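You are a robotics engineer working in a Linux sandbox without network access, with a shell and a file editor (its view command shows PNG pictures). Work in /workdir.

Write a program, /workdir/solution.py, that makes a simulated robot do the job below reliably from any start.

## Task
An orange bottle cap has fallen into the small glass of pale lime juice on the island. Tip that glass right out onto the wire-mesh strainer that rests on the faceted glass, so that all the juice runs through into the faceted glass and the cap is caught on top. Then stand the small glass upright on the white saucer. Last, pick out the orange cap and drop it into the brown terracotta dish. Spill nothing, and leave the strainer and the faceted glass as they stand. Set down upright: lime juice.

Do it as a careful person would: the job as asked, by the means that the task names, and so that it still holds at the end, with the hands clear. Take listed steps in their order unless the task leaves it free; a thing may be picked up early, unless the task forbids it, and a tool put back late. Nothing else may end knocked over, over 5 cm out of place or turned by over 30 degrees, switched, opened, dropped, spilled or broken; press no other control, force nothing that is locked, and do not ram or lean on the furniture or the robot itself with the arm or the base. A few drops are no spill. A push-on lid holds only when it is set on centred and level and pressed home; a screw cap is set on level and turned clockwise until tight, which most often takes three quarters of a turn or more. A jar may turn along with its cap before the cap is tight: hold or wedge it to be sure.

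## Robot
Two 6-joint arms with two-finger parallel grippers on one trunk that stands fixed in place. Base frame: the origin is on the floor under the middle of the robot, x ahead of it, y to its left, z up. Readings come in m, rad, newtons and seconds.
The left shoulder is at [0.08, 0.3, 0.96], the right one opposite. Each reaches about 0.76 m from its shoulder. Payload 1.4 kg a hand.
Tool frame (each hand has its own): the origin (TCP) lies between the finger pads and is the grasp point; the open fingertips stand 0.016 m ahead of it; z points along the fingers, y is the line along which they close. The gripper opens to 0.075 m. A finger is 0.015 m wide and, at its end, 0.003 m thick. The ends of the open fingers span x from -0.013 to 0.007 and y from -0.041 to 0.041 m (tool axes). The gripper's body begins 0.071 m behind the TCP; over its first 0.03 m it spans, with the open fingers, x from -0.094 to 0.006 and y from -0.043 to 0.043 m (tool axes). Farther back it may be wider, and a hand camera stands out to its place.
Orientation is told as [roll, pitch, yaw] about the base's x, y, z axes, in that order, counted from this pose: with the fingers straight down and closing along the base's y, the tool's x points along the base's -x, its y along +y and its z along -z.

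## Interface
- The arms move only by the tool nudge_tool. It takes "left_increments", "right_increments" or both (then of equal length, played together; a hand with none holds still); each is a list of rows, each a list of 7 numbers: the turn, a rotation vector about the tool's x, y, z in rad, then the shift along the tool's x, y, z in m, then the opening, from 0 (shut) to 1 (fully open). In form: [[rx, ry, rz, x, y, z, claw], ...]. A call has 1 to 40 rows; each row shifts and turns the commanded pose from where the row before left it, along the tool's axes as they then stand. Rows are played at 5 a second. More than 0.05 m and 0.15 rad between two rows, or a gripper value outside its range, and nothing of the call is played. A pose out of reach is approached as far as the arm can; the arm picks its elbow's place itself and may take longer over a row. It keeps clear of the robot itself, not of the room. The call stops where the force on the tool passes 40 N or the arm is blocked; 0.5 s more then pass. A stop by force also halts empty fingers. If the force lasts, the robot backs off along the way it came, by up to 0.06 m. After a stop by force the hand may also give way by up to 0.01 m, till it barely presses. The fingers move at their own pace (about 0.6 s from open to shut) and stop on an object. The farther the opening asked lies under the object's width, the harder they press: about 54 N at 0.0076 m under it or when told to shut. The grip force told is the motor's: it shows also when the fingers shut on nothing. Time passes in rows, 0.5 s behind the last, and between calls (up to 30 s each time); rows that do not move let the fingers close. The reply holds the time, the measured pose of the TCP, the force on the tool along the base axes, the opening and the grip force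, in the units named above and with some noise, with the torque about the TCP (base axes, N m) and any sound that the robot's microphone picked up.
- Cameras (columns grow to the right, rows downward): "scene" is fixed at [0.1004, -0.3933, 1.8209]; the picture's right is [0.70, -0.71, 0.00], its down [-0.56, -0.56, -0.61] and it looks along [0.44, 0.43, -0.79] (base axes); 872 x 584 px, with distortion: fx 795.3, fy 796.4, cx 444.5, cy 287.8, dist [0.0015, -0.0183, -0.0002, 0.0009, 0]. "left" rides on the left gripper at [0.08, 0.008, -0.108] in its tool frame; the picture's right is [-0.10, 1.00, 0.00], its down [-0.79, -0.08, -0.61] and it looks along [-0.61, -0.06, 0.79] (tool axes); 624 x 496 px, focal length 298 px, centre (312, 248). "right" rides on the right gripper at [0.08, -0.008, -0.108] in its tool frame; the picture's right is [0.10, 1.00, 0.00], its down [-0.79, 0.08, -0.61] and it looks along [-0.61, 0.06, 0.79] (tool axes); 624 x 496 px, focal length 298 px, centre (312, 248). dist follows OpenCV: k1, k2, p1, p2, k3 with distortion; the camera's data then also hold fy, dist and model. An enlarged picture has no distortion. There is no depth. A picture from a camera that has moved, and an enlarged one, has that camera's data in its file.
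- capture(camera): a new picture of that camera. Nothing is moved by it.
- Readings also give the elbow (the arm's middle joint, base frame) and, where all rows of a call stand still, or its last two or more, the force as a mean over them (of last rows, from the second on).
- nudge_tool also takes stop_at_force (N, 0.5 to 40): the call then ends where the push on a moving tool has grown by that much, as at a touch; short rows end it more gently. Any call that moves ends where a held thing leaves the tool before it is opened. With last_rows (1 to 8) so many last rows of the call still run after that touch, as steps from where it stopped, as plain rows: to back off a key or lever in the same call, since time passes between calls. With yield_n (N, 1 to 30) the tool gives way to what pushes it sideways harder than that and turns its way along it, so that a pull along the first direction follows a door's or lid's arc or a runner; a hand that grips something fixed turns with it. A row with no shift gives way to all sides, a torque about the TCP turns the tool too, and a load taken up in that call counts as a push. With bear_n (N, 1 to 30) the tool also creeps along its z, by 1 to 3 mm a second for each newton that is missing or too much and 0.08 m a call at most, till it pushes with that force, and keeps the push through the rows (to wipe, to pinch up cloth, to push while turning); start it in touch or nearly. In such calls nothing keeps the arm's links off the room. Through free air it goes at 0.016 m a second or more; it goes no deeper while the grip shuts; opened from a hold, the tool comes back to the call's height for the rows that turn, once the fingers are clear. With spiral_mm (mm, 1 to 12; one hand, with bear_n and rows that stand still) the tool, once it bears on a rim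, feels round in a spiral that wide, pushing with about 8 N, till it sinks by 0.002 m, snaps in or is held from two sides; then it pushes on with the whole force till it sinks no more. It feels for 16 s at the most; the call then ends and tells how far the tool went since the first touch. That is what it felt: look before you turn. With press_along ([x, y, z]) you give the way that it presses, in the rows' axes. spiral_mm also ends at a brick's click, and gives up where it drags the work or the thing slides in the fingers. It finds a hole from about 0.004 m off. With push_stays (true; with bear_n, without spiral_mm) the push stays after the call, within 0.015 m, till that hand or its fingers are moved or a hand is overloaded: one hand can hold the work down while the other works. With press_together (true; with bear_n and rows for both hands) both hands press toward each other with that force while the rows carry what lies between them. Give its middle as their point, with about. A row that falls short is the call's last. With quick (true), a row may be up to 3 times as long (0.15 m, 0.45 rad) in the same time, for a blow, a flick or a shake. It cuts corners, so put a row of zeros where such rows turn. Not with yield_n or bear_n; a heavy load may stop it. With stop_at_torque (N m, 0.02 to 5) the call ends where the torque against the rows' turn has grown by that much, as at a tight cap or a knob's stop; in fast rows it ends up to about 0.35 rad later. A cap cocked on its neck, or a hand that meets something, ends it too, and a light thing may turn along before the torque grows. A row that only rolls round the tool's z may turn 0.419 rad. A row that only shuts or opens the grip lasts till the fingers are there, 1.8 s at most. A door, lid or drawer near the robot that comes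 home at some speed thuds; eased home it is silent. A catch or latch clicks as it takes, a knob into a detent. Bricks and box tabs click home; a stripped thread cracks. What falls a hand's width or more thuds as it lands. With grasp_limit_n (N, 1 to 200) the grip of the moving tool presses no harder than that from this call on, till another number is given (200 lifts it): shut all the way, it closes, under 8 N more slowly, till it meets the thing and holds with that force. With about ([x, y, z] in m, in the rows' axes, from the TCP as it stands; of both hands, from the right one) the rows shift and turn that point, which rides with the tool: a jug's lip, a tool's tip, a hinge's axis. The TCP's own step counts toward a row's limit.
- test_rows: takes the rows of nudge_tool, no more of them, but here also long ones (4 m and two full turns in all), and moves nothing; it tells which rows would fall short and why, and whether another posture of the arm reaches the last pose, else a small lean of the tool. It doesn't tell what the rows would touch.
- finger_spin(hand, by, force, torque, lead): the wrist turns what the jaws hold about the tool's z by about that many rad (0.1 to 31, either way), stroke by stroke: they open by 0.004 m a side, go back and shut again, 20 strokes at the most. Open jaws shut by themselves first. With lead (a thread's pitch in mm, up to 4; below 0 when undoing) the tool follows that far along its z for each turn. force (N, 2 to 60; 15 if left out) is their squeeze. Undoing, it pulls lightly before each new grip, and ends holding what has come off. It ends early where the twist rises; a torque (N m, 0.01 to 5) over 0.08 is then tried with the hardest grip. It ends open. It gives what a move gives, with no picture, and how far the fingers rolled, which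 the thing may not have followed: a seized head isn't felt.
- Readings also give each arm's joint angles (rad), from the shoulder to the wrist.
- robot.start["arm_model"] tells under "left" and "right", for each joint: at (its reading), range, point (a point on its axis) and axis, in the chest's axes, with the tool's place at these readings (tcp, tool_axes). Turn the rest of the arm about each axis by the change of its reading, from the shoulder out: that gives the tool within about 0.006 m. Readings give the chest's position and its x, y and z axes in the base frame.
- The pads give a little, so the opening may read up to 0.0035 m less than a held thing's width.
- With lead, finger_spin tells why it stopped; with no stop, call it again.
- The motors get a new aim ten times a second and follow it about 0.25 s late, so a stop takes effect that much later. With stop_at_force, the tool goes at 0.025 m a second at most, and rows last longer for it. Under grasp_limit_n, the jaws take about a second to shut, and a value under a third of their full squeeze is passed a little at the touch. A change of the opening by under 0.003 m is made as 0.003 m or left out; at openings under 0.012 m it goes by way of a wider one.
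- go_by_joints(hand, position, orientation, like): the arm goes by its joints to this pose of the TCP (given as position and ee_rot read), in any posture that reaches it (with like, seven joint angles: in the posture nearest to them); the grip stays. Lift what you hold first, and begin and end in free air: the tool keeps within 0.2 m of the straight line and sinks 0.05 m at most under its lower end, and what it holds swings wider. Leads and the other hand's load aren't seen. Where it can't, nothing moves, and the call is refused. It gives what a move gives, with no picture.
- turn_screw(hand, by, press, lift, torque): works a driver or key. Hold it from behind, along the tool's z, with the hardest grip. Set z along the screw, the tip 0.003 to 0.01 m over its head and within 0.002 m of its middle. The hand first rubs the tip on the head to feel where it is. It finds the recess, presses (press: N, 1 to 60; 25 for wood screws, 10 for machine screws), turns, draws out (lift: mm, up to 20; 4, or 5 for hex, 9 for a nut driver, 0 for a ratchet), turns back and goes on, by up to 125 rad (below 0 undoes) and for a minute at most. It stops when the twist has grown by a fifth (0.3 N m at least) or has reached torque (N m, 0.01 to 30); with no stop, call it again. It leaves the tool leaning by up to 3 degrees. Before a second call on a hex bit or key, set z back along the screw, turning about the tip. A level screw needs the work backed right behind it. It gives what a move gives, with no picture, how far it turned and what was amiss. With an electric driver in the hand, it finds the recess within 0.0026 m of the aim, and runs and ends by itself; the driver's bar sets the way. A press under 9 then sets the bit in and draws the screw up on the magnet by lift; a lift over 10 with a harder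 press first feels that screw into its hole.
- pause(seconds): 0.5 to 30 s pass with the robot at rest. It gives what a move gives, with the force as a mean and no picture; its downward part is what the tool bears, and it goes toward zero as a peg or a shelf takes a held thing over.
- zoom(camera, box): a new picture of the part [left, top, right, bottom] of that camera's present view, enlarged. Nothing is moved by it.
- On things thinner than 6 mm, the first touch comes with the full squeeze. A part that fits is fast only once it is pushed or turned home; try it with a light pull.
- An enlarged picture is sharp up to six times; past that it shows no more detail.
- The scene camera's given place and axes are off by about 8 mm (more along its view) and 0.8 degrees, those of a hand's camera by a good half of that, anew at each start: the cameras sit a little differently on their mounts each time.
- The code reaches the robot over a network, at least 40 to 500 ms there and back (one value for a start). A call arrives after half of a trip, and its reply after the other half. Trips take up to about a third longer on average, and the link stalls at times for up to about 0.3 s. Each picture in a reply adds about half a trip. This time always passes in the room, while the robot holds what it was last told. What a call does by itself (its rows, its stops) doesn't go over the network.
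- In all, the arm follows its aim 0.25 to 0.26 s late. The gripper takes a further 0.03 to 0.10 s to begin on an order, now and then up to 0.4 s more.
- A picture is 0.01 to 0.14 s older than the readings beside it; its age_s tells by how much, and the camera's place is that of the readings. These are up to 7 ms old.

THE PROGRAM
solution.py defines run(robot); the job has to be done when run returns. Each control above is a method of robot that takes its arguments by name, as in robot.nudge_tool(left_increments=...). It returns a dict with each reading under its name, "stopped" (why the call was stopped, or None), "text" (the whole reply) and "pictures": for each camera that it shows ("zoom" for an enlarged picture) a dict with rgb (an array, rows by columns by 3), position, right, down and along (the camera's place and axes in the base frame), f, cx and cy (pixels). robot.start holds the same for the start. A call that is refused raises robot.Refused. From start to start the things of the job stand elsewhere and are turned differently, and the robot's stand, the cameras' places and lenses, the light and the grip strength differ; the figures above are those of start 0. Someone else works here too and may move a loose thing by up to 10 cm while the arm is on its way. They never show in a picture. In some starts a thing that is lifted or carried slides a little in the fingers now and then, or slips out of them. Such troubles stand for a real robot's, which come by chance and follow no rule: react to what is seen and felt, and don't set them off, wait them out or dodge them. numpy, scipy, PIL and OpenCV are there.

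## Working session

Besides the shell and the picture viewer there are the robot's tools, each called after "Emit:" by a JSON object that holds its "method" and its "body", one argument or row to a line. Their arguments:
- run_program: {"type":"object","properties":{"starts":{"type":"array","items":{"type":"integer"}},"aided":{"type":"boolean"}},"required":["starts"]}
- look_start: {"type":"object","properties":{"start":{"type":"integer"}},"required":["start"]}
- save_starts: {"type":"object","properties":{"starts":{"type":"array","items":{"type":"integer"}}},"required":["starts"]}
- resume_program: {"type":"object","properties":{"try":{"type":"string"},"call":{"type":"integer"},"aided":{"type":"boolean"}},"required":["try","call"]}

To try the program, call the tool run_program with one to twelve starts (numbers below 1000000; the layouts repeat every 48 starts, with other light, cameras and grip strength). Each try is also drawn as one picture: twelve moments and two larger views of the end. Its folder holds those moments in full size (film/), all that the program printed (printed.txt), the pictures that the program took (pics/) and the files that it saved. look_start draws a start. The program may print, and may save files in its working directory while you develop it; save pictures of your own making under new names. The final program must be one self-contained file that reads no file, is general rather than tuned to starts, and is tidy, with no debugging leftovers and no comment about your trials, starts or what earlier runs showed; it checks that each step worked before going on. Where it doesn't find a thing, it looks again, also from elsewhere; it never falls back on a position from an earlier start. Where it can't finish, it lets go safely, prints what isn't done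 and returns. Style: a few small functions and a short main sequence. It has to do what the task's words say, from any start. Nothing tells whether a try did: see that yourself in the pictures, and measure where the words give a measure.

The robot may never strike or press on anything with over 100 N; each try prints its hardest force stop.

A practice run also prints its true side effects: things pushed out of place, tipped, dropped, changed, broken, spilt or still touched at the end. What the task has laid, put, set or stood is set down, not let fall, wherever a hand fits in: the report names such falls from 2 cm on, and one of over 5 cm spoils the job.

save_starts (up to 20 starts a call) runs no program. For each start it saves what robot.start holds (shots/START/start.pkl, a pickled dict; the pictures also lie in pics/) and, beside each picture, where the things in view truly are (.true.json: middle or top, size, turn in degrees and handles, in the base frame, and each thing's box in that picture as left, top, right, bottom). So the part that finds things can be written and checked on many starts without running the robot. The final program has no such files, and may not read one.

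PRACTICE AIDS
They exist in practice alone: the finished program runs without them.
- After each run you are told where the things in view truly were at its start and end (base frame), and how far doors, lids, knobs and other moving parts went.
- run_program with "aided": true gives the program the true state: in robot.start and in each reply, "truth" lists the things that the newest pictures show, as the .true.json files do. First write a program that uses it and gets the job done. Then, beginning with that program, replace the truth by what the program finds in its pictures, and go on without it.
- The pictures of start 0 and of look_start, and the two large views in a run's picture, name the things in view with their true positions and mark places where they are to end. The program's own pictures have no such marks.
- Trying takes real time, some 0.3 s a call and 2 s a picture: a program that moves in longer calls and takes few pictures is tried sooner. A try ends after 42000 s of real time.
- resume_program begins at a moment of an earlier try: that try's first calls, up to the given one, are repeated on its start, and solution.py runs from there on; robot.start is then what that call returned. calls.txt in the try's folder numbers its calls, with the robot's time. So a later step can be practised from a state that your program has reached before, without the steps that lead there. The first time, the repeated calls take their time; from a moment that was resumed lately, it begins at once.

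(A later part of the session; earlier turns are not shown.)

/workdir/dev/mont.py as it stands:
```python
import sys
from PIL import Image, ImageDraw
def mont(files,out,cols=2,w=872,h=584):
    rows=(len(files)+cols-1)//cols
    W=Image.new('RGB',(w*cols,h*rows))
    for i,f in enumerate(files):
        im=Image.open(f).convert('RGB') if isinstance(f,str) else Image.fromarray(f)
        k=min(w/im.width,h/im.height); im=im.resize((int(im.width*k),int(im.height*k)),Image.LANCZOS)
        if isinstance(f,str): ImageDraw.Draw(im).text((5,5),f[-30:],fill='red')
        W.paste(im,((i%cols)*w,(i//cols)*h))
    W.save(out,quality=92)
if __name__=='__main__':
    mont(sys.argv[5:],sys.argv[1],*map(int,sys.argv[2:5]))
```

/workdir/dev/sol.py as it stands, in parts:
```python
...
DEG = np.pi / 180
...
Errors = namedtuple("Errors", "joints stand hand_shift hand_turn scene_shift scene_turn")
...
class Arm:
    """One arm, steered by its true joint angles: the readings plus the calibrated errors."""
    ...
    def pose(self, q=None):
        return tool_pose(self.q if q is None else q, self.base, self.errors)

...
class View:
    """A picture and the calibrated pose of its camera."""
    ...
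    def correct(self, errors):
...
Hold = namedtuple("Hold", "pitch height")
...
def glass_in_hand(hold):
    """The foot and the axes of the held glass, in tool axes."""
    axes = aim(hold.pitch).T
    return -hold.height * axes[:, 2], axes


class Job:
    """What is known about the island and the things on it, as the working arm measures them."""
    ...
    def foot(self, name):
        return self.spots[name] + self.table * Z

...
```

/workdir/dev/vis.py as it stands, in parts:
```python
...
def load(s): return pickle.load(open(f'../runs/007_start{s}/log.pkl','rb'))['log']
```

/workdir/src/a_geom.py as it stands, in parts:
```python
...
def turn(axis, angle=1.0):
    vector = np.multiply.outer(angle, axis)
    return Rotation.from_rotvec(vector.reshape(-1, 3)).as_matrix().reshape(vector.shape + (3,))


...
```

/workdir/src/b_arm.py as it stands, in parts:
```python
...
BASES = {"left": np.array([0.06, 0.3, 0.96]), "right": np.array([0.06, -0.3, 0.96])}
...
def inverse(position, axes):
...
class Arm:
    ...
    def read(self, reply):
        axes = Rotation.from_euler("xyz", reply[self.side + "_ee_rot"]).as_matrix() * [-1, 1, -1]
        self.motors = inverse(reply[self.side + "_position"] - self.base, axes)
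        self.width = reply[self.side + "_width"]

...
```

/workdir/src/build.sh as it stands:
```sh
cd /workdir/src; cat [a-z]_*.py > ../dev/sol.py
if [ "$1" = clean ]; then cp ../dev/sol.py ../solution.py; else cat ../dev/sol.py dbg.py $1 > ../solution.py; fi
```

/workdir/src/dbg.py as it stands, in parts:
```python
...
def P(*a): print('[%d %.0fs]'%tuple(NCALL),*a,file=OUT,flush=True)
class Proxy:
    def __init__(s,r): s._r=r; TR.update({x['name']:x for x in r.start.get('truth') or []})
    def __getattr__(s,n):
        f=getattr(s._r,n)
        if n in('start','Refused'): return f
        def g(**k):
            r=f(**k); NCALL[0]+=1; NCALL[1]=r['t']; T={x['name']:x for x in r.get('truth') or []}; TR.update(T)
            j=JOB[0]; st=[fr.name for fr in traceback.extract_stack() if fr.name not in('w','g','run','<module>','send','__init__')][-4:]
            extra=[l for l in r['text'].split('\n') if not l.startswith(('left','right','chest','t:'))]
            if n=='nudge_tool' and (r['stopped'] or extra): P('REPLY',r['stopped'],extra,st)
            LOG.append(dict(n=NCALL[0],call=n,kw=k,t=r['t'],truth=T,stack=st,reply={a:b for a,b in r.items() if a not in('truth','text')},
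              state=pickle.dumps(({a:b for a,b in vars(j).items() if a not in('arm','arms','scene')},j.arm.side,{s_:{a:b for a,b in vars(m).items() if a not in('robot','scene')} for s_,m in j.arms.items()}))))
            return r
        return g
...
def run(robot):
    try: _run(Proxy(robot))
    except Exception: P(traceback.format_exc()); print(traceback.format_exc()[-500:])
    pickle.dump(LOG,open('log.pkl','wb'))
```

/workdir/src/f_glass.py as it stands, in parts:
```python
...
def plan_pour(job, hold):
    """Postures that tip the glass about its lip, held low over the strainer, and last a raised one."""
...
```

Emit:
{"method": "run_program", "body": {
  "starts": [0,2,9,23],
  "aided": true
}}

```text
start 0: the program ran to its end; ended at 5 s after 1 calls; force stops 0; side effects: none; picture: runs/008_start0/film.png
truly, at the start (base frame, m): lime juice glass middle [0.51, -0.292, 0.959], turned -95.0 degrees; faceted glass middle [0.495, -0.098, 0.968], turned 80.0 degrees; salt saucer top [0.676, -0.229, 0.929], turned -148.0 degrees; bottle cap middle [0.51, -0.292, 0.941], turned -95.0 degrees; terracotta dish middle [0.557, 0.186, 0.943], turned 131.0 degrees; tea strainer middle [0.45, -0.114, 1.014], turned 20.0 degrees; saucer middle [0.676, -0.229, 0.933], turned -148.0 degrees; top left island unit drawer middle [0.748, 0.47, 0.786], slid to 0.0 (shut 0.0, open 0.475); right middle island unit door middle [0.485, -0.233, 0.515], turned to 0.0 degrees (shut 0.0, open 108.0)
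truly, at the end (base frame, m): lime juice glass middle [0.51, -0.292, 0.959], turned -95.0 degrees; faceted glass middle [0.495, -0.098, 0.968], turned 80.0 degrees; salt saucer top [0.676, -0.229, 0.929], turned -148.0 degrees; bottle cap middle [0.51, -0.292, 0.941], turned -95.0 degrees; terracotta dish middle [0.557, 0.186, 0.943], turned 131.0 degrees; tea strainer middle [0.45, -0.114, 1.014], turned 20.0 degrees; saucer middle [0.676, -0.229, 0.933], turned -148.0 degrees; right middle island unit door middle [0.485, -0.233, 0.515], turned to 0.0 degrees (shut 0.0, open 108.0)
truly, parts that move: top left island unit drawer slides from 0 (shut) to 475 (open) mm: 0 at the start, 0 to 0 on the way, 0 at the end; right middle island unit door turns from 0 (shut) to 108 (open) degrees: 0 at the start, 0 to 0 on the way, 0 at the end
    state=pickle.dumps(({a:b for a,b in vars(j).items() if a not in('arm','arms','scene')},j.arm.side,{s_:{a:b for a,b in vars(m).items() if a not in('robot','scene')} for s_,m in j.arms.items()}))))
          ~~~~~~~~~~~~^^^^^^^^^^^^^^^^^^^^^^^^^^^^^^^^^^^^^^^^^^^^^^^^^^^^^^^^^^^^^^^^^^^^^^^^^^^^^^^^^^^^^^^^^^^^^^^^^^^^^^^^^^^^^^^^^^^^^^^^^^^^^^^^^^^^^^^^^^^^^^^^^^^^^^^^^^^^^^^^^^^^^^^^^^^^^^^
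_pickle.PicklingError: Can't pickle <class '<run_path>.Errors'>: import of module '<run_path>' failed

start 2: the program ran to its end; ended at 5 s after 1 calls; force stops 0; side effects: none; picture: runs/008_start2/film.png
truly, at the start (base frame, m): lime juice glass middle [0.527, -0.22, 0.953], turned -89.0 degrees; faceted glass middle [0.657, -0.013, 0.962], turned -64.0 degrees; salt saucer top [0.694, -0.176, 0.924], turned -88.0 degrees; terracotta dish middle [0.514, 0.2, 0.937], turned 175.0 degrees; saucer middle [0.694, -0.176, 0.927], turned -88.0 degrees; right middle island unit door middle [0.494, -0.165, 0.51], turned to 0.0 degrees (shut 0.0, open 108.0)
truly, at the end (base frame, m): lime juice glass middle [0.527, -0.22, 0.953], turned -89.0 degrees; faceted glass middle [0.657, -0.013, 0.962], turned -64.0 degrees; salt saucer top [0.694, -0.176, 0.924], turned -88.0 degrees; terracotta dish middle [0.514, 0.2, 0.937], turned 175.0 degrees; saucer middle [0.694, -0.176, 0.927], turned -88.0 degrees; right middle island unit door middle [0.494, -0.165, 0.51], turned to 0.0 degrees (shut 0.0, open 108.0)
truly, parts that move: right middle island unit door turns from 0 (shut) to 108 (open) degrees: 0 at the start, 0 to 0 on the way, 0 at the end
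    state=pickle.dumps(({a:b for a,b in vars(j).items() if a not in('arm','arms','scene')},j.arm.side,{s_:{a:b for a,b in vars(m).items() if a not in('robot','scene')} for s_,m in j.arms.items()}))))
          ~~~~~~~~~~~~^^^^^^^^^^^^^^^^^^^^^^^^^^^^^^^^^^^^^^^^^^^^^^^^^^^^^^^^^^^^^^^^^^^^^^^^^^^^^^^^^^^^^^^^^^^^^^^^^^^^^^^^^^^^^^^^^^^^^^^^^^^^^^^^^^^^^^^^^^^^^^^^^^^^^^^^^^^^^^^^^^^^^^^^^^^^^^^
_pickle.PicklingError: Can't pickle <class '<run_path>.Errors'>: import of module '<run_path>' failed

start 9: the program ran to its end; ended at 5 s after 1 calls; force stops 0; side effects: none; picture: runs/008_start9/film.png
truly, at the start (base frame, m): lime juice glass middle [0.532, -0.257, 0.957], turned -90.0 degrees; faceted glass middle [0.564, -0.164, 0.966], turned -82.0 degrees; salt saucer top [0.702, -0.33, 0.927], turned 92.0 degrees; bottle cap middle [0.532, -0.257, 0.938], turned -90.0 degrees; terracotta dish middle [0.633, 0.253, 0.94], turned 30.0 degrees; tea strainer middle [0.603, -0.134, 1.012], turned -143.0 degrees; saucer middle [0.702, -0.33, 0.931], turned 92.0 degrees; right middle island unit door middle [0.5, -0.201, 0.513], turned to 0.0 degrees (shut 0.0, open 108.0)
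truly, at the end (base frame, m): lime juice glass middle [0.532, -0.257, 0.957], turned -90.0 degrees; faceted glass middle [0.564, -0.164, 0.966], turned -82.0 degrees; salt saucer top [0.702, -0.33, 0.927], turned 92.0 degrees; bottle cap middle [0.532, -0.257, 0.938], turned -90.0 degrees; terracotta dish middle [0.633, 0.253, 0.94], turned 30.0 degrees; tea strainer middle [0.603, -0.134, 1.012], turned -143.0 degrees; saucer middle [0.702, -0.33, 0.931], turned 92.0 degrees; right middle island unit door middle [0.5, -0.201, 0.513], turned to 0.0 degrees (shut 0.0, open 108.0)
truly, parts that move: right middle island unit door turns from 0 (shut) to 108 (open) degrees: 0 at the start, 0 to 0 on the way, 0 at the end
    state=pickle.dumps(({a:b for a,b in vars(j).items() if a not in('arm','arms','scene')},j.arm.side,{s_:{a:b for a,b in vars(m).items() if a not in('robot','scene')} for s_,m in j.arms.items()}))))
          ~~~~~~~~~~~~^^^^^^^^^^^^^^^^^^^^^^^^^^^^^^^^^^^^^^^^^^^^^^^^^^^^^^^^^^^^^^^^^^^^^^^^^^^^^^^^^^^^^^^^^^^^^^^^^^^^^^^^^^^^^^^^^^^^^^^^^^^^^^^^^^^^^^^^^^^^^^^^^^^^^^^^^^^^^^^^^^^^^^^^^^^^^^^
_pickle.PicklingError: Can't pickle <class '<run_path>.Errors'>: import of module '<run_path>' failed

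start 23: the program ran to its end; ended at 4 s after 1 calls; force stops 0; side effects: none; picture: runs/008_start23/film.png
truly, at the start (base frame, m): lime juice glass middle [0.415, -0.145, 0.949], turned -91.0 degrees; faceted glass middle [0.393, 0.166, 0.958], turned -4.0 degrees; salt saucer top [0.598, -0.099, 0.919], turned -18.0 degrees; bottle cap middle [0.415, -0.145, 0.931], turned -91.0 degrees; terracotta dish middle [0.514, 0.162, 0.933], turned 92.0 degrees; tea strainer middle [0.372, 0.209, 1.004], turned -64.0 degrees; right island unit drawer middle [0.574, -0.529, 0.776], slid to 0.0 (shut 0.0, open 0.475)
truly, at the end (base frame, m): lime juice glass middle [0.415, -0.145, 0.949], turned -91.0 degrees; faceted glass middle [0.393, 0.166, 0.958], turned -4.0 degrees; salt saucer top [0.598, -0.099, 0.919], turned -18.0 degrees; bottle cap middle [0.415, -0.145, 0.931], turned -91.0 degrees; terracotta dish middle [0.514, 0.162, 0.933], turned 92.0 degrees; tea strainer middle [0.372, 0.209, 1.004], turned -64.0 degrees; right island unit drawer middle [0.574, -0.529, 0.776], slid to 0.0 (shut 0.0, open 0.475)
truly, parts that move: right island unit drawer slides from 0 (shut) to 475 (open) mm: 0 at the start, 0 to 0 on the way, 0 at the end
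    state=pickle.dumps(({a:b for a,b in vars(j).items() if a not in('arm','arms','scene')},j.arm.side,{s_:{a:b for a,b in vars(m).items() if a not in('robot','scene')} for s_,m in j.arms.items()}))))
          ~~~~~~~~~~~~^^^^^^^^^^^^^^^^^^^^^^^^^^^^^^^^^^^^^^^^^^^^^^^^^^^^^^^^^^^^^^^^^^^^^^^^^^^^^^^^^^^^^^^^^^^^^^^^^^^^^^^^^^^^^^^^^^^^^^^^^^^^^^^^^^^^^^^^^^^^^^^^^^^^^^^^^^^^^^^^^^^^^^^^^^^^^^^
_pickle.PicklingError: Can't pickle <class '<run_path>.Errors'>: import of module '<run_path>' failed
```

```bash
cd /workdir/src; python - <<'E'
s=open('dbg.py').read()
a=s.index("state=pickle.dumps"); b=s.index("\n",a)
s=s[:a]+"state=pickle.dumps((plain(j),j.arm.side,{k_:plain(m) for k_,m in j.arms.items()}))))"+s[b:]
s=s.replace("class Proxy:","def plain(o): return {a:tuple(b) if isinstance(b,tuple) else b for a,b in vars(o).items() if a not in('arm','arms','scene','robot')}\nclass Proxy:")
s=s.replace("print(traceback.format_exc()[-500:])","print('CRASH',traceback.format_exc().strip().split('\\n')[-1])")
open('dbg.py','w').write(s)
E
sh build.sh
```

```text
(no output)
```

Emit:
{"method": "run_program", "body": {
  "starts": [2],
  "aided": true
}}

```text
start 2: the program ran to its end; ended at 10 s after 3 calls; force stops 0; side effects: none; picture: runs/009_start2/film.png
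truly, at the start (base frame, m): lime juice glass middle [0.527, -0.22, 0.953], turned -89.0 degrees; faceted glass middle [0.657, -0.013, 0.962], turned -64.0 degrees; salt saucer top [0.694, -0.176, 0.924], turned -88.0 degrees; terracotta dish middle [0.514, 0.2, 0.937], turned 175.0 degrees; saucer middle [0.694, -0.176, 0.927], turned -88.0 degrees; right middle island unit door middle [0.494, -0.165, 0.51], turned to 0.0 degrees (shut 0.0, open 108.0)
truly, at the end (base frame, m): lime juice glass middle [0.527, -0.22, 0.953], turned -89.0 degrees; faceted glass middle [0.657, -0.013, 0.962], turned -64.0 degrees; salt saucer top [0.694, -0.176, 0.924], turned -88.0 degrees; terracotta dish middle [0.514, 0.2, 0.937], turned 175.0 degrees
truly, parts that move: right middle island unit door turns from 0 (shut) to 108 (open) degrees: 0 at the start, 0 to 0 on the way, 0 at the end
CRASH KeyError: 't'
```

```bash
cd /workdir/runs; rm -rf 008_*; cat 009_start2/dbg.txt
```

```text
[3 9s] Traceback (most recent call last):
  File "solution.py", line 735, in run
    try: _run(Proxy(robot))
         ~~~~^^^^^^^^^^^^^^
  File "solution.py", line 687, in run
    calibrate(job)
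    ~~~~~~~~~^^^^^
  File "solution.py", line 724, in w
    try: r=f(*a,**k)
           ~^^^^^^^^
  File "solution.py", line 527, in calibrate
    scene = View(job.arm, "scene")
  File "solution.py", line 218, in __init__
    reply = arm.robot.zoom(camera=camera, box=box) if box else arm.robot.capture(camera=camera)
                                                               ~~~~~~~~~~~~~~~~~^^^^^^^^^^^^^^^
  File "solution.py", line 709, in g
    r=f(**k); NCALL[0]+=1; NCALL[1]=r['t']; T={x['name']:x for x in r.get('truth') or []}; TR.update(T)
                                    ~^^^^^
KeyError: 't'
```

```bash
cd /workdir/dev; python - <<'E'
import pickle
L=pickle.load(open('../runs/006_start11/log.pkl','rb'))
seen=set()
for t,r in L:
    if t not in seen: seen.add(t); print(t,list(r), r['text'][:200] if t in('hand','zoom') else '', type(r.get('right_position')))
E
```

```text
start ['stopped', 'text', 't', 'left_position', 'left_ee_rot', 'left_force', 'left_moment', 'left_width', 'left_grip_force', 'left_joint angles', 'left_elbow', 'right_position', 'right_ee_rot', 'right_force', 'right_moment', 'right_width', 'right_grip_force', 'right_joint angles', 'right_elbow', 'chest position', 'chest axes', 'truth', 'pictures', 'arm_model']  <class 'list'>
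grasp ['stopped', 'text', 't', 'left_position', 'left_ee_rot', 'left_force', 'left_mean force', 'left_moment', 'left_width', 'left_grip_force', 'left_joint angles', 'left_elbow', 'right_position', 'right_ee_rot', 'right_force', 'right_mean force', 'right_moment', 'right_width', 'right_grip_force', 'right_joint angles', 'right_elbow', "right joints allow a turn about the tool's z of", 'chest position', 'chest axes', 'truth', 'pictures']  <class 'list'>
pose ['stopped', 'text', 't', 'left_position', 'left_ee_rot', 'left_force', 'left_moment', 'left_width', 'left_grip_force', 'left_joint angles', 'left_elbow', 'right_position', 'right_ee_rot', 'right_force', 'right_moment', 'right_width', 'right_grip_force', 'right_joint angles', 'right_elbow', "right joints allow a turn about the tool's z of", 'chest position', 'chest axes', 'truth', 'pictures']  <class 'list'>
hand ['stopped', 'text', 'taken', 'truth', 'pictures'] taken <class 'NoneType'>
zoom ['stopped', 'text', '5.51 times; it has an f, cx and cy of its own', 'truth', 'pictures'] 5.51 times; it has an f, cx and cy of its own <class 'NoneType'>
```

```bash
cd /workdir/src; sed -i '/^            arm.read(reply)$/d' c_view.py; sed -i "s/NCALL\[1\]=r\['t'\]/NCALL[1]=r.get('t',NCALL[1])/; s/t=r\['t'\],truth/t=NCALL[1],truth/" dbg.py; sh build.sh; cd ../dev; cat > t2.py <<'E'
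import pickle,runpy,os,numpy as np,cv2
from vis import load
L=load(3); st=pickle.load(open('../shots/3/start.pkl','rb'))
class R:
    start=st
    def nudge_tool(s,**k): return dict(st,text='')
    def pause(s,**k): return st
    def capture(s,camera): return dict(text='',pictures={camera:L[0]['pic'] if camera=='scene' else st['pictures'][camera]})
    def zoom(s,camera,box):
        c=dict(s.capture(camera)['pictures'][camera]); k=872/(box[2]-box[0]); c.pop('dist',0); c.pop('fy',0)
        c.update(rgb=cv2.resize(c['rgb'][box[1]:box[3],box[0]:box[2]],(872,584)),f=c['f']*k,cx=(c['cx']-box[0])*k,cy=(c['cy']-box[1])*k); return dict(text='',pictures={'zoom':c})
os.makedirs('/tmp/w',exist_ok=True); os.chdir('/tmp/w'); runpy.run_path('/workdir/solution.py')['run'](R()); os.system('grep -v REPLY dbg.txt | tail -30')
E
python t2.py
```

```text
[5 0s] search ['strainer'] True 2.0s
[6 0s] search ['glass'] True 1.8s
[7 0s] search ['saucer'] True 1.5s
[8 0s] search ['dish'] True 1.5s
[16 0s] adjust [] (4, np.float64(0.4), np.float64(0.09)) 0.0s
[24 0s] adjust [] (4, np.float64(0.4), np.float64(0.09)) 0.0s
[32 0s] adjust [] (4, np.float64(0.4), np.float64(0.09)) 0.0s
[40 0s] adjust [] (4, np.float64(0.4), np.float64(0.09)) 0.0s
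[48 0s] adjust [] (4, np.float64(0.4), np.float64(0.09)) 0.0s
[56 0s] adjust [] (4, np.float64(0.4), np.float64(0.09)) 0.0s
[56 0s] adjust [] (4, np.float64(1.0), np.float64(0.23)) 0.1s
[56 0s] adjust [] (4, np.float64(1.0), np.float64(0.23)) 0.0s
[56 0s] calibrate TROUBLE the cameras do not agree on where things stand
[56 0s] Traceback (most recent call last):
  File "/workdir/solution.py", line 734, in run
    try: _run(Proxy(robot))
         ~~~~^^^^^^^^^^^^^^
  File "/workdir/solution.py", line 686, in run
    calibrate(job)
    ~~~~~~~~~^^^^^
  File "/workdir/solution.py", line 723, in w
    try: r=f(*a,**k)
           ~^^^^^^^^
  File "/workdir/solution.py", line 554, in calibrate
    raise Trouble("the cameras do not agree on where things stand")
<run_path>.Trouble: the cameras do not agree on where things stand

CRASH <run_path>.Trouble: the cameras do not agree on where things stand
```

Emit:
{"method": "run_program", "body": {
  "starts": [2],
  "aided": true
}}

```text
start 2: the program ran to its end; ended at 158 s after 65 calls; force stops 0; side effects: liqueur/cap on the floor; picture: runs/010_start2/film.png
truly, at the start (base frame, m): lime juice glass middle [0.527, -0.22, 0.953], turned -89.0 degrees; faceted glass middle [0.657, -0.013, 0.962], turned -64.0 degrees; salt saucer top [0.694, -0.176, 0.924], turned -88.0 degrees; terracotta dish middle [0.514, 0.2, 0.937], turned 175.0 degrees; saucer middle [0.694, -0.176, 0.927], turned -88.0 degrees; right middle island unit door middle [0.494, -0.165, 0.51], turned to 0.0 degrees (shut 0.0, open 108.0)
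truly, at the end (base frame, m): lime juice glass middle [0.507, -0.22, 0.953], turned -90.0 degrees; faceted glass middle [0.657, -0.013, 0.962], turned -64.0 degrees; salt saucer top [0.694, -0.176, 0.924], turned -88.0 degrees; terracotta dish middle [0.514, 0.2, 0.937], turned 175.0 degrees; saucer middle [0.694, -0.176, 0.927], turned -88.0 degrees; tea strainer middle [0.684, 0.027, 1.009], turned -124.0 degrees
truly, parts that move: right middle island unit door turns from 0 (shut) to 108 (open) degrees: 0 at the start, 0 to 0 on the way, 0 at the end; right island unit drawer slides from 0 (shut) to 475 (open) mm: 0 at the start, 0 to 0 on the way, 0 at the end
CRASH <run_path>.Trouble: the glass is not where it was
```

```bash
cd /workdir/runs; rm -rf 009_*; cat 010_start2/dbg.txt | sed 's/np.float64//g'
```

```text
[4 9s] search ['strainer'] True 2.1s
[5 9s] search ['glass'] True 1.9s
[6 9s] search ['saucer'] True 1.6s
[7 9s] search ['dish'] True 1.6s
[11 25s] adjust [] (6, (0.7), (0.17)) 0.1s
[14 36s] adjust [] (10, (1.2), (0.29)) 0.2s
[17 46s] adjust [] (12, (1.4), (0.43)) 0.2s
[20 57s] adjust [] (13, (1.9), (0.46)) 0.2s
[24 68s] adjust [] (15, (2.2), (0.52)) 0.1s
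[26 77s] adjust [] (19, (3.6), (0.72)) 0.2s
[26 77s] adjust [] (19, (5.5), (0.95)) 0.2s
[26 77s] adjust [] (19, (4.6), (0.9)) 0.1s
[26 77s] calibrate [] (array([  0.5,   0. ,   9. , -33.8,  23.1,   4.7,  -4. ,  -1.8,   0. ,   2.7,   2.4,  -2.3,   0.4,   2.5,  -4.9,   1.7,  -6. ,  -2. ,   7.6,  -1. ,   0.5]), (0.9149), 'edge', (0.091), 1, 'hdl', 56) 10.5s
[26 77s] plan_pour [] (array([ 0.6,  0.9,  0.8,  0.3,  0.7, -1.9]), 'tilt', 120, 'room', array([32.4, 19.6, 17.5, 16. , 15.8, 16. , 15.5, 18.9, 18.4, 15.8, 13.4, 27. ])) 0.2s
[29 84s] still_there ['glass'] True 0.1s
[37 97s] take_glass [] (True, Hold(pitch=0.17453292519943295, height=0.033)) 0.4s
[37 97s] plan_pour [] (array([ 0.6,  0.9,  0.8,  0.3,  0.7, -1.9]), 'tilt', 120, 'room', array([32.4, 19.6, 17.5, 16. , 15.8, 16. , 15.5, 18.9, 18.4, 15.8, 13.4, 27. ])) 0.2s
[42 106s] still_there ['strainer'] True 0.1s
[51 127s] REPLY None ['heard: thud, thud'] ['_run_module_as_main', '_run_code', 'strain_juice', 'play']
[54 140s] strain_juice [] None 1.0s
[61 155s] set_down [] None 0.2s
[64 157s] still_there ['glass'] False 0.0s
[65 157s] still_there ['glass', 'right'] False 0.0s
[65 157s] take_glass TROUBLE the glass is not where it was
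[65 157s] stand_on_saucer TROUBLE the glass is not where it was
[65 157s] Traceback (most recent call last):
  File "solution.py", line 734, in run
    try: _run(Proxy(robot))
         ~~~~^^^^^^^^^^^^^^
  File "solution.py", line 688, in run
    stand_on_saucer(job)
    ~~~~~~~~~~~~~~~^^^^^
  File "solution.py", line 723, in w
    try: r=f(*a,**k)
           ~^^^^^^^^
  File "solution.py", line 677, in stand_on_saucer
    if not take_glass(job, lambda hold: way_in(job, floor, hold)):
           ~~~~~~~~~~^^^^^^^^^^^^^^^^^^^^^^^^^^^^^^^^^^^^^^^^^^^^
  File "solution.py", line 723, in w
    try: r=f(*a,**k)
           ~^^^^^^^^
  File "solution.py", line 599, in take_glass
    raise Trouble("the glass is not where it was")
<run_path>.Trouble: the glass is not where it was
```

```bash
cd /workdir/dev; cat > an.py <<'E'
import sys,pickle,glob
from sol import *
np.set_printoptions(precision=1, suppress=True, linewidth=200)
def load(run): return pickle.load(open(glob.glob(f'/workdir/runs/{run}/log.pkl')[0],'rb'))
def job_of(e,robot=None):
    d,side,arms=pickle.loads(e['state']); j=Job.__new__(Job); vars(j).update(d); j.arms={}
    for s,v in arms.items():
        a=j.arms[s]=Arm.__new__(Arm); vars(a).update(v); a.errors=Errors(*a.errors); a.robot=robot
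        if s+'_position' in e['reply']: a.read(e['reply'])
    j.arm=j.arms[side]; j.hold=j.hold and Hold(*j.hold); return j
class Rep:
    def __init__(s,e): s.e=e
    def capture(s,**k): return s.e['reply']
    zoom=capture
def view_of(e,j=None):
    j0=job_of(e,Rep(e)); v=View(j0.arm,e['kw']['camera'],e['kw'].get('box'))
    if j: v.correct(j.arm.errors)
    return v
def trace(run,a=0,b=9999):
    L=load(run); TR={}
    for i,e in enumerate(L):
        TR.update(e['truth']); j=job_of(e)
        if not a<=e['n']<=b or e['call'] in('capture','zoom') or 'strainer' not in j.spots or 'faceted glass' not in TR: continue
        if i+1<len(L): j.arm.slack=job_of(L[i+1]).arm.slack
        F=np.array(TR['faceted glass']['centre'])-0.045*Z; p,R=j.arm.pose(); T=e['truth']; o='%d %.0fs %s w%.1f'%(e['n'],e['t'],'/'.join(x[:6] for x in e['stack'][-2:]),j.arm.width*1e3)
        if 'lime juice glass' in T:
            g=T['lime juice glass']; o+=' G %s tilt %d'%(((g['centre']-F)*1e3).round().astype(int),g['tilt'])
            if j.hold:
                f,A=glass_in_hand(j.hold); c=p+R@(f+0.036*A[:,2])-j.foot('strainer')
                o+=' err %s %d'%(((g['centre']-F-c)*1e3).round().astype(int),g['tilt']-round(np.arccos(R[2]@A[:,2])/DEG))
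        if 'bottle cap' in T: o+=' cap %s %d'%(((T['bottle cap']['centre']-F)*1e3).round().astype(int),T['bottle cap']['tilt'])
        print(o)
if __name__=='__main__': trace(sys.argv[1],*map(int,sys.argv[2:]))
E
python an.py 010_start2 30
```

```text
30 86s take_g/play w74.9 G [-130 -207   36] tilt 0 cap [-130 -207   18] 0
31 88s take_g/play w74.9 G [-130 -207   36] tilt 0 cap [-130 -207   18] 0
32 90s take_g/play w74.9 G [-130 -207   36] tilt 0 cap [-130 -207   18] 0
33 91s take_g/play w74.9 G [-130 -207   36] tilt 0 cap [-130 -207   18] 0
34 92s settle/play w74.9 G [-130 -207   36] tilt 0 cap [-130 -207   18] 0
35 94s take_g/grip w58.2 G [-130 -206   36] tilt 0 cap [-130 -206   18] 0
36 96s take_g/play w58.2 G [-137 -206   38] tilt 3 err [ 0  0 -1] 0 cap [-138 -206   20] 3
37 97s settle/play w58.2 G [-130 -208   55] tilt 1 err [0 0 0] 1 cap [-131 -208   37] 1
38 102s travel/play w58.2 G [-30 -58 179] tilt 20 err [-3 -2  3] 0 cap [-28 -60 160] 18
39 104s settle/play w58.2 G [ 13 -46 171] tilt 20 err [-4 -2  3] 0 cap [ 15 -47 153] 19
40 106s strain/play w58.2 G [ 13 -50 157] tilt 40 err [-3 -3  3] 0 cap [ 15 -57 141] 35
43 110s strain/play w58.2 G [ 15 -53 151] tilt 55 err [-3 -3  3] 0 cap [ 18 -64 137] 54
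44 112s strain/play w58.2 G [ 14 -52 147] tilt 63 err [-3 -3  4] 0 cap [ 17 -65 134] 64
45 114s strain/play w58.2 G [ 15 -50 146] tilt 72 err [-3 -3  5] 1 cap [ 18 -61 134] 84
46 116s strain/play w58.2 G [ 11 -49 152] tilt 79 err [-3 -3  5] 0 cap [ 15 -61 141] 92
47 118s strain/play w58.2 G [ 14 -43 153] tilt 87 err [-4 -2  5] 0 cap [ 19 -57 144] 100
48 120s strain/play w57.3 G [  8 -41 150] tilt 96 err [-5 -2  6] 0 cap [ 12 -53 143] 109
49 122s strain/play w57.3 G [  7 -37 161] tilt 104 err [-6 -2  7] 0 cap [ 12 -50 155] 116
50 124s strain/play w57.3 G [  6 -31 166] tilt 112 err [-5 -2  7] 0 cap [-118  297   17] 90
51 127s strain/play w57.3 G [  5 -25 163] tilt 120 err [-5 -1  7] 0 cap [-344  775 -901] 81
52 130s _run_c/strain w57.3 G [  5 -25 163] tilt 120 err [-5 -1  7] 0 cap [-146  660 -903] 90
53 132s strain/play w57.3 G [  3 -24 180] tilt 120 err [-6  0  7] 0 cap [-146  660 -903] 90
54 140s strain/play w57.0 G [  7 -50 165] tilt 20 err [-7 -6  3] 0 cap [-146  660 -903] 90
55 144s travel/play w56.6 G [-144 -208   94] tilt 3 err [-9 -1 -2] 2 cap [-146  660 -903] 90
56 146s settle/play w56.3 G [-146 -209   53] tilt 4 err [-11  -3  -3] 4 cap [-146  660 -903] 90
57 148s set_do/play w55.4 G [-150 -208   37] tilt 2 err [-16  -2  -3] 1 cap [-146  660 -903] 90
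58 149s settle/play w55.4 G [-150 -208   37] tilt 1 err [-15  -2  -3] 0 cap [-146  660 -903] 90
59 150s settle/play w55.4 G [-150 -208   37] tilt 1 err [-15  -3  -3] 0 cap [-146  660 -903] 90
60 151s set_do/grip w74.9 G [-150 -207   36] tilt 0 err [-15  -2   1] -1 cap [-146  660 -903] 90
61 155s set_do/play w74.9 G [-150 -207   36] tilt 0 cap [-146  660 -903] 90
62 157s travel/play w74.9 G [-150 -207   36] tilt 0 cap [-146  660 -903] 90
```

View /workdir/runs/010_start2/film.png

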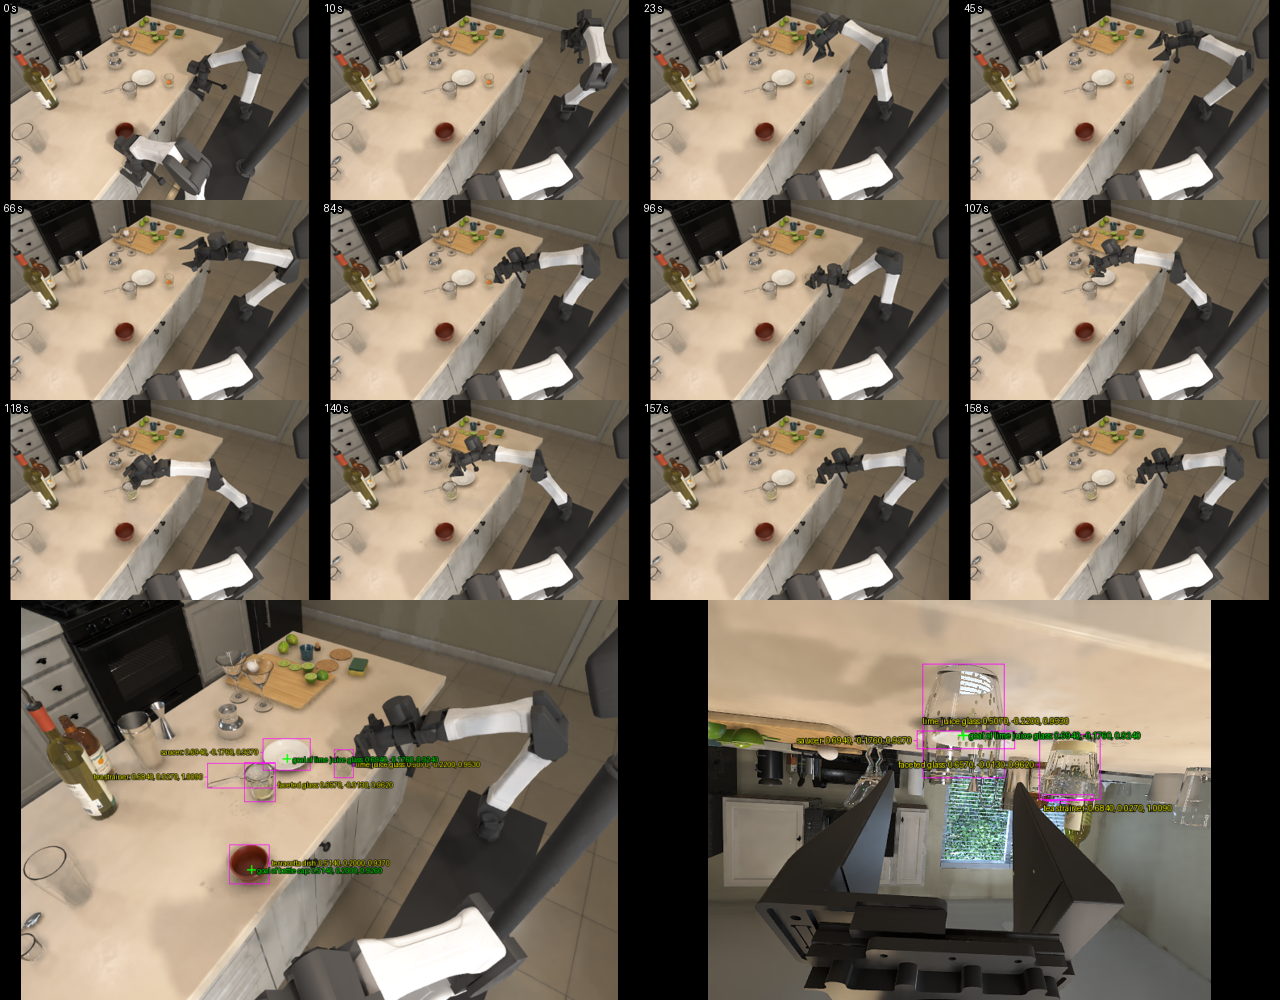

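```bash
cd /workdir/dev; cat > an2.py <<'E'
from an import *
from mont import mont
def cmds(run,start):
    L=load(run); r=pickle.load(open(f'../shots/{start}/start.pkl','rb'))
    p=np.array(r['right_position'])-BASES['right']; R=Rotation.from_euler('xyz',r['right_ee_rot']).as_matrix()*[-1,1,-1]; out=[]
    for e in L:
        if 'right_increments' in e['kw']:
            C=[]
            for row in e['kw']['right_increments']: p=p+R@row[3:6]; R=R@turn(np.array(row[:3])); C.append((p,R))
            out.append((e['n'],np.array([c[0] for c in C]),np.array([c[1] for c in C]),job_of(e).arm.motors,job_of(e).arm.heading,e['reply']['right_force']))
    return out
if __name__=='__main__':
    m0=0
    for n,p,R,m,h,f in cmds(sys.argv[1],int(sys.argv[2])):
        print(n,' '.join('%3d%s'%(d,'+' if s>.5 else '-' if s<-.5 else ' ') for d,s in zip((inverse(p[-1],R[-1])-m)*1e3,h)),'|',' '.join('%4d'%d for d in np.clip((m-m0)*1e3,-99,99)),'|',m[1:3]); m0=m
    mont([e['reply']['pictures']['right']['rgb'] for e in load(sys.argv[1]) if e['call']=='capture' and e['kw']['camera']=='right'][:6],'m0.jpg',3,499,397)
E
python an2.py 010_start2 2
```

```text
2   8-   4-  -1-  -1+   8-   2+ |  -99  -99   99   99  -14    3 | [-0.4  1.6]
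8   5+  17+ -22-   1-  -2-   8+ |   99   99  -99  -71  -99   99 | [0.5 0.8]
9   5+   4+ -14-   9+   6+   4+ |    5   13  -50   20    7   15 | [0.5 0.8]
10   4  -18-   1+  -2-   4+  -1- |   -3   -5    4   -5    0  -10 | [0.5 0.8]
12   3+  -3-  -3+   5-   5+  -2- |   99  -99   99  -22   99  -99 | [-0.2  1.3]
13  -1-  10+   0+  -1-  -6-  -7- |  -24    6    6    3  -21   -2 | [-0.2  1.3]
15  -4-  -3-   0+   0-  -1-   2+ |  -99  -99   99  -99  -99   99 | [-0.3  1.9]
16   0-  -3-   3+  -4-  -3-   9+ |  -35   -3   11  -13  -32   71 | [-0.3  1.9]
18   1+  12+ -12-  -5-   2+  -3- |   99   99  -99  -99   99  -99 | [0.6 1.2]
19   0+  -7-   6+ -13-   5+  -6- |    0    0   -3   -2    0   -4 | [0.6 1.2]
21   2-  -6-   5+  11+   8+   9+ |  -99  -99   99   99   59   99 | [-0.4  1.9]
22   2+   5+  -8-   6+  -2+   3+ |   19   12   -4   20   15   11 | [-0.4  1.9]
23  -3-  -9-  -3-  -9-  -3-  -5- |  -10   -1   -8    0  -19   -8 | [-0.4  1.8]
25   0-   0+  -5-   6+   0-  -1- |  -99   99  -99   99  -99  -99 | [-0.3  1.5]
27   6+   3+  11+  -8-   7+   9+ |   99   99   99  -99   99   99 | [-0.1  2.1]
30  -3-   7+  -9-  -7-  -8-  -6- |  -14   99  -31  -99  -10    2 | [0.1 2. ]
31  -5-   8+  -6- -14- -11-  -4- |  -10   99  -96  -35   -9  -12 | [0.2 1.9]
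32   4+ -14-  11+ -13-   4+  -3- |    6  -25   99  -99   12  -19 | [0.2 2.2]
33   8+  11+   8+ -13-  10+  -4- |    7   51   99  -99   17  -22 | [0.2 2.4]
34   9+   8+  -2-  -2-  14+  -5- |    1   12    1  -10    1    0 | [0.2 2.4]
35   5+   7+  -1-  -1-   0+  -4- |    4    1    0    0   13   -1 | [0.2 2.4]
36  -1- -17- -20- -14+  -2-  -1- |   -5  -56  -14   99  -19    0 | [0.2 2.4]
37   0- -18- -14- -37-   1+   0  |   -1   -9  -22  -13   14    1 | [0.2 2.4]
38   2-   0+ -14- -17+  -1-  -7- |   86   99  -99   99  -99  -99 | [0.6 1.1]
39   3    2+ -18- -13+   3+  -2  |    4   99  -99   99    9    0 | [0.8 0.7]
40   6+   1+ -10- -19+   8+ -12- |   57   27  -66   99   99  -99 | [0.9 0.6]
43   7+   0+  -2- -21+  11+ -11- |   45   20  -26   49   99  -99 | [0.9 0.6]
44   5+  -5+   4- -30+   6+ -13- |   31   17  -13   23   99  -99 | [0.9 0.6]
45   5+   0+ -11+ -17-   6+  -9- |   27   -3   37  -36   92  -99 | [0.9 0.6]
46   5+   4+ -13- -22+  10+  -9- |   28    6  -16   21   95  -99 | [0.9 0.6]
47   5+  -8+  26+ -39-  10+ -15- |   28   24   -3  -42   99  -99 | [0.9 0.6]
48   3+ -19-   9+ -31-   7+ -12- |   28  -10   68  -51   98  -99 | [0.9 0.7]
49   6+   3+   1+ -27-  16+ -10- |   20    2    9  -41   80  -99 | [0.9 0.7]
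50   6+   6+   3+ -24-  14+  -8- |   26    9   26  -70   96  -99 | [0.9 0.7]
51   6+   0+   6+ -23-  10+ -10- |   19    9   50  -93   81  -99 | [0.9 0.8]
53   6+   0+ -21-   1+   0-  -4- |    0    9  -87   81   -5   -6 | [0.9 0.7]
54  -1- -31-  16+ -41-  -6-   6+ |  -99  -99   43   13  -99   99 | [0.8 0.7]
55   3- -13-   4+ -33-  13+  10+ |  -99  -99   99  -99   99   99 | [0.  2.3]
56   8+   2+   6+ -34-   8+  -2- |   10   99   67  -99   15   -1 | [0.1 2.4]
57   4    8+   9+ -24-  -1-  -3- |   -1   58   32  -99   -5   -1 | [0.2 2.4]
58   0-  11+  12+   3+  -2-  -4- |   -1    1    2   -5    0   -1 | [0.2 2.4]
59   0-  12+  14+  22+  -1-  -5- |    0    1    1   -3    0    0 | [0.2 2.4]
60   0-   1+  13+  24+  -2-  -5- |    0   10    0   -1    0    0 | [0.2 2.4]
61   4-  -7-   9+   8+   5-   0- |   -8  -99  -99   99  -10   -8 | [-0.1  2.1]
62  10+ -11-  16+ -20-   9+   7+ |    8  -37   72  -99   15    9 | [-0.2  2.2]
```

View /workdir/dev/m0.jpg

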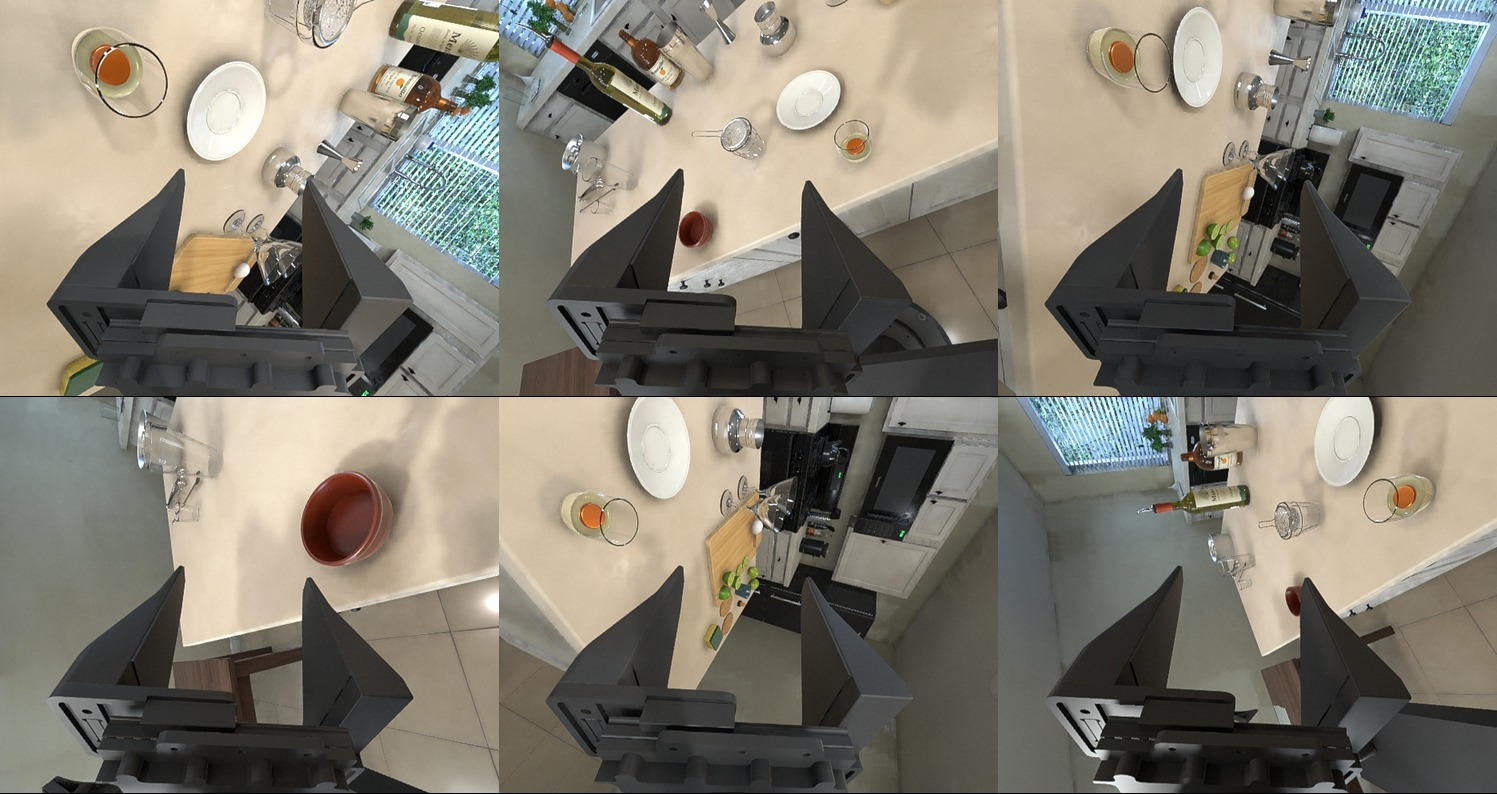

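```bash
cd /workdir/dev; cat > an3.py <<'E'
from an2 import *
L=load('010_start2'); j=job_of(L[37]); pour=plan_pour(j,j.hold); C={c[0]:c for c in cmds('010_start2',2)}
for q,n in zip(pour[2:],range(43,52)):
    a=job_of(L[n-1]).arm; c=C[n]; r=L[n-1]['reply']
    print(n,(q[1:4]*1e3).round(),((a.q-q)*1e3).round(),((inverse(c[1][-1],c[2][-1])+a.q-a.motors-q)[1:4]*1e3).round(),(a.pose()[0]-a.pose(q)[0])*1e3,len(c[1]),(np.array(r['right_joint angles'])[[1,3,4]]-a.motors[1:4])*1e3,a.heading[1:4])
E
python an3.py
```

```text
43 [879. 639. 582.] [-1.  1. -8.  2. -2. -2.] [  2. -11. -20.] [ 0.6 -0.2  2.4] 11 [ 1.8 -3.2  0.6] [ 1. -1.  1.]
44 [891. 625. 599.] [ 2.  7. -8.  9.  6.  1.] [  1.  -4. -22.] [-0.3  0.2 -2.2] 6 [ 2.1 -3.2  1.7] [ 1. -1.  1.]
45 [899. 630. 596.] [  0.  -5.  24. -24.  -0.  -5.] [ -4.  13. -42.] [ 1.2  0.5 -2.9] 6 [ 3.4 -6.2  4.9] [ 1.  1. -1.]
46 [905. 646. 577.] [-0. -4. -8. 16. -3. -1.] [  0. -22.  -7.] [-1.7 -0.5  2.7] 6 [ 1.8 -2.1  0.2] [ 1. -1.  1.]
47 [910. 673. 543.] [ -0.  17. -38.   8.   0.   4.] [  8. -11. -32.] [2.5 1.3 4. ] 6 [-3.7  8.  -6.7] [ 1.  1. -1.]
48 [918. 687. 509.] [ 2. -2. 16. -9.  3. -4.] [-21.  26. -41.] [-0.5  0.3 -3.6] 6 [ 1.4 -1.6 -0.4] [-1.  1. -1.]
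49 [925. 708. 462.] [-3. -7.  5. -3. -8. -3.] [ -4.   7. -31.] [ 0.3 -0.8  2.4] 6 [-0.7  2.8 -3.1] [ 1.  1. -1.]
50 [928. 746. 391.] [ 0. -1. -6. -3.  2. -4.] [  6.  -3. -27.] [0.2 0.3 3.7] 6 [ 0.8  1.1 -2.3] [ 1.  1. -1.]
51 [930. 798. 294.] [-0.  8. -7.  0.  4.  1.] [  9.  -1. -23.] [ 0.9 -0.2 -2. ] 6 [ 2.9 -2.8  1.2] [ 1.  1. -1.]
```

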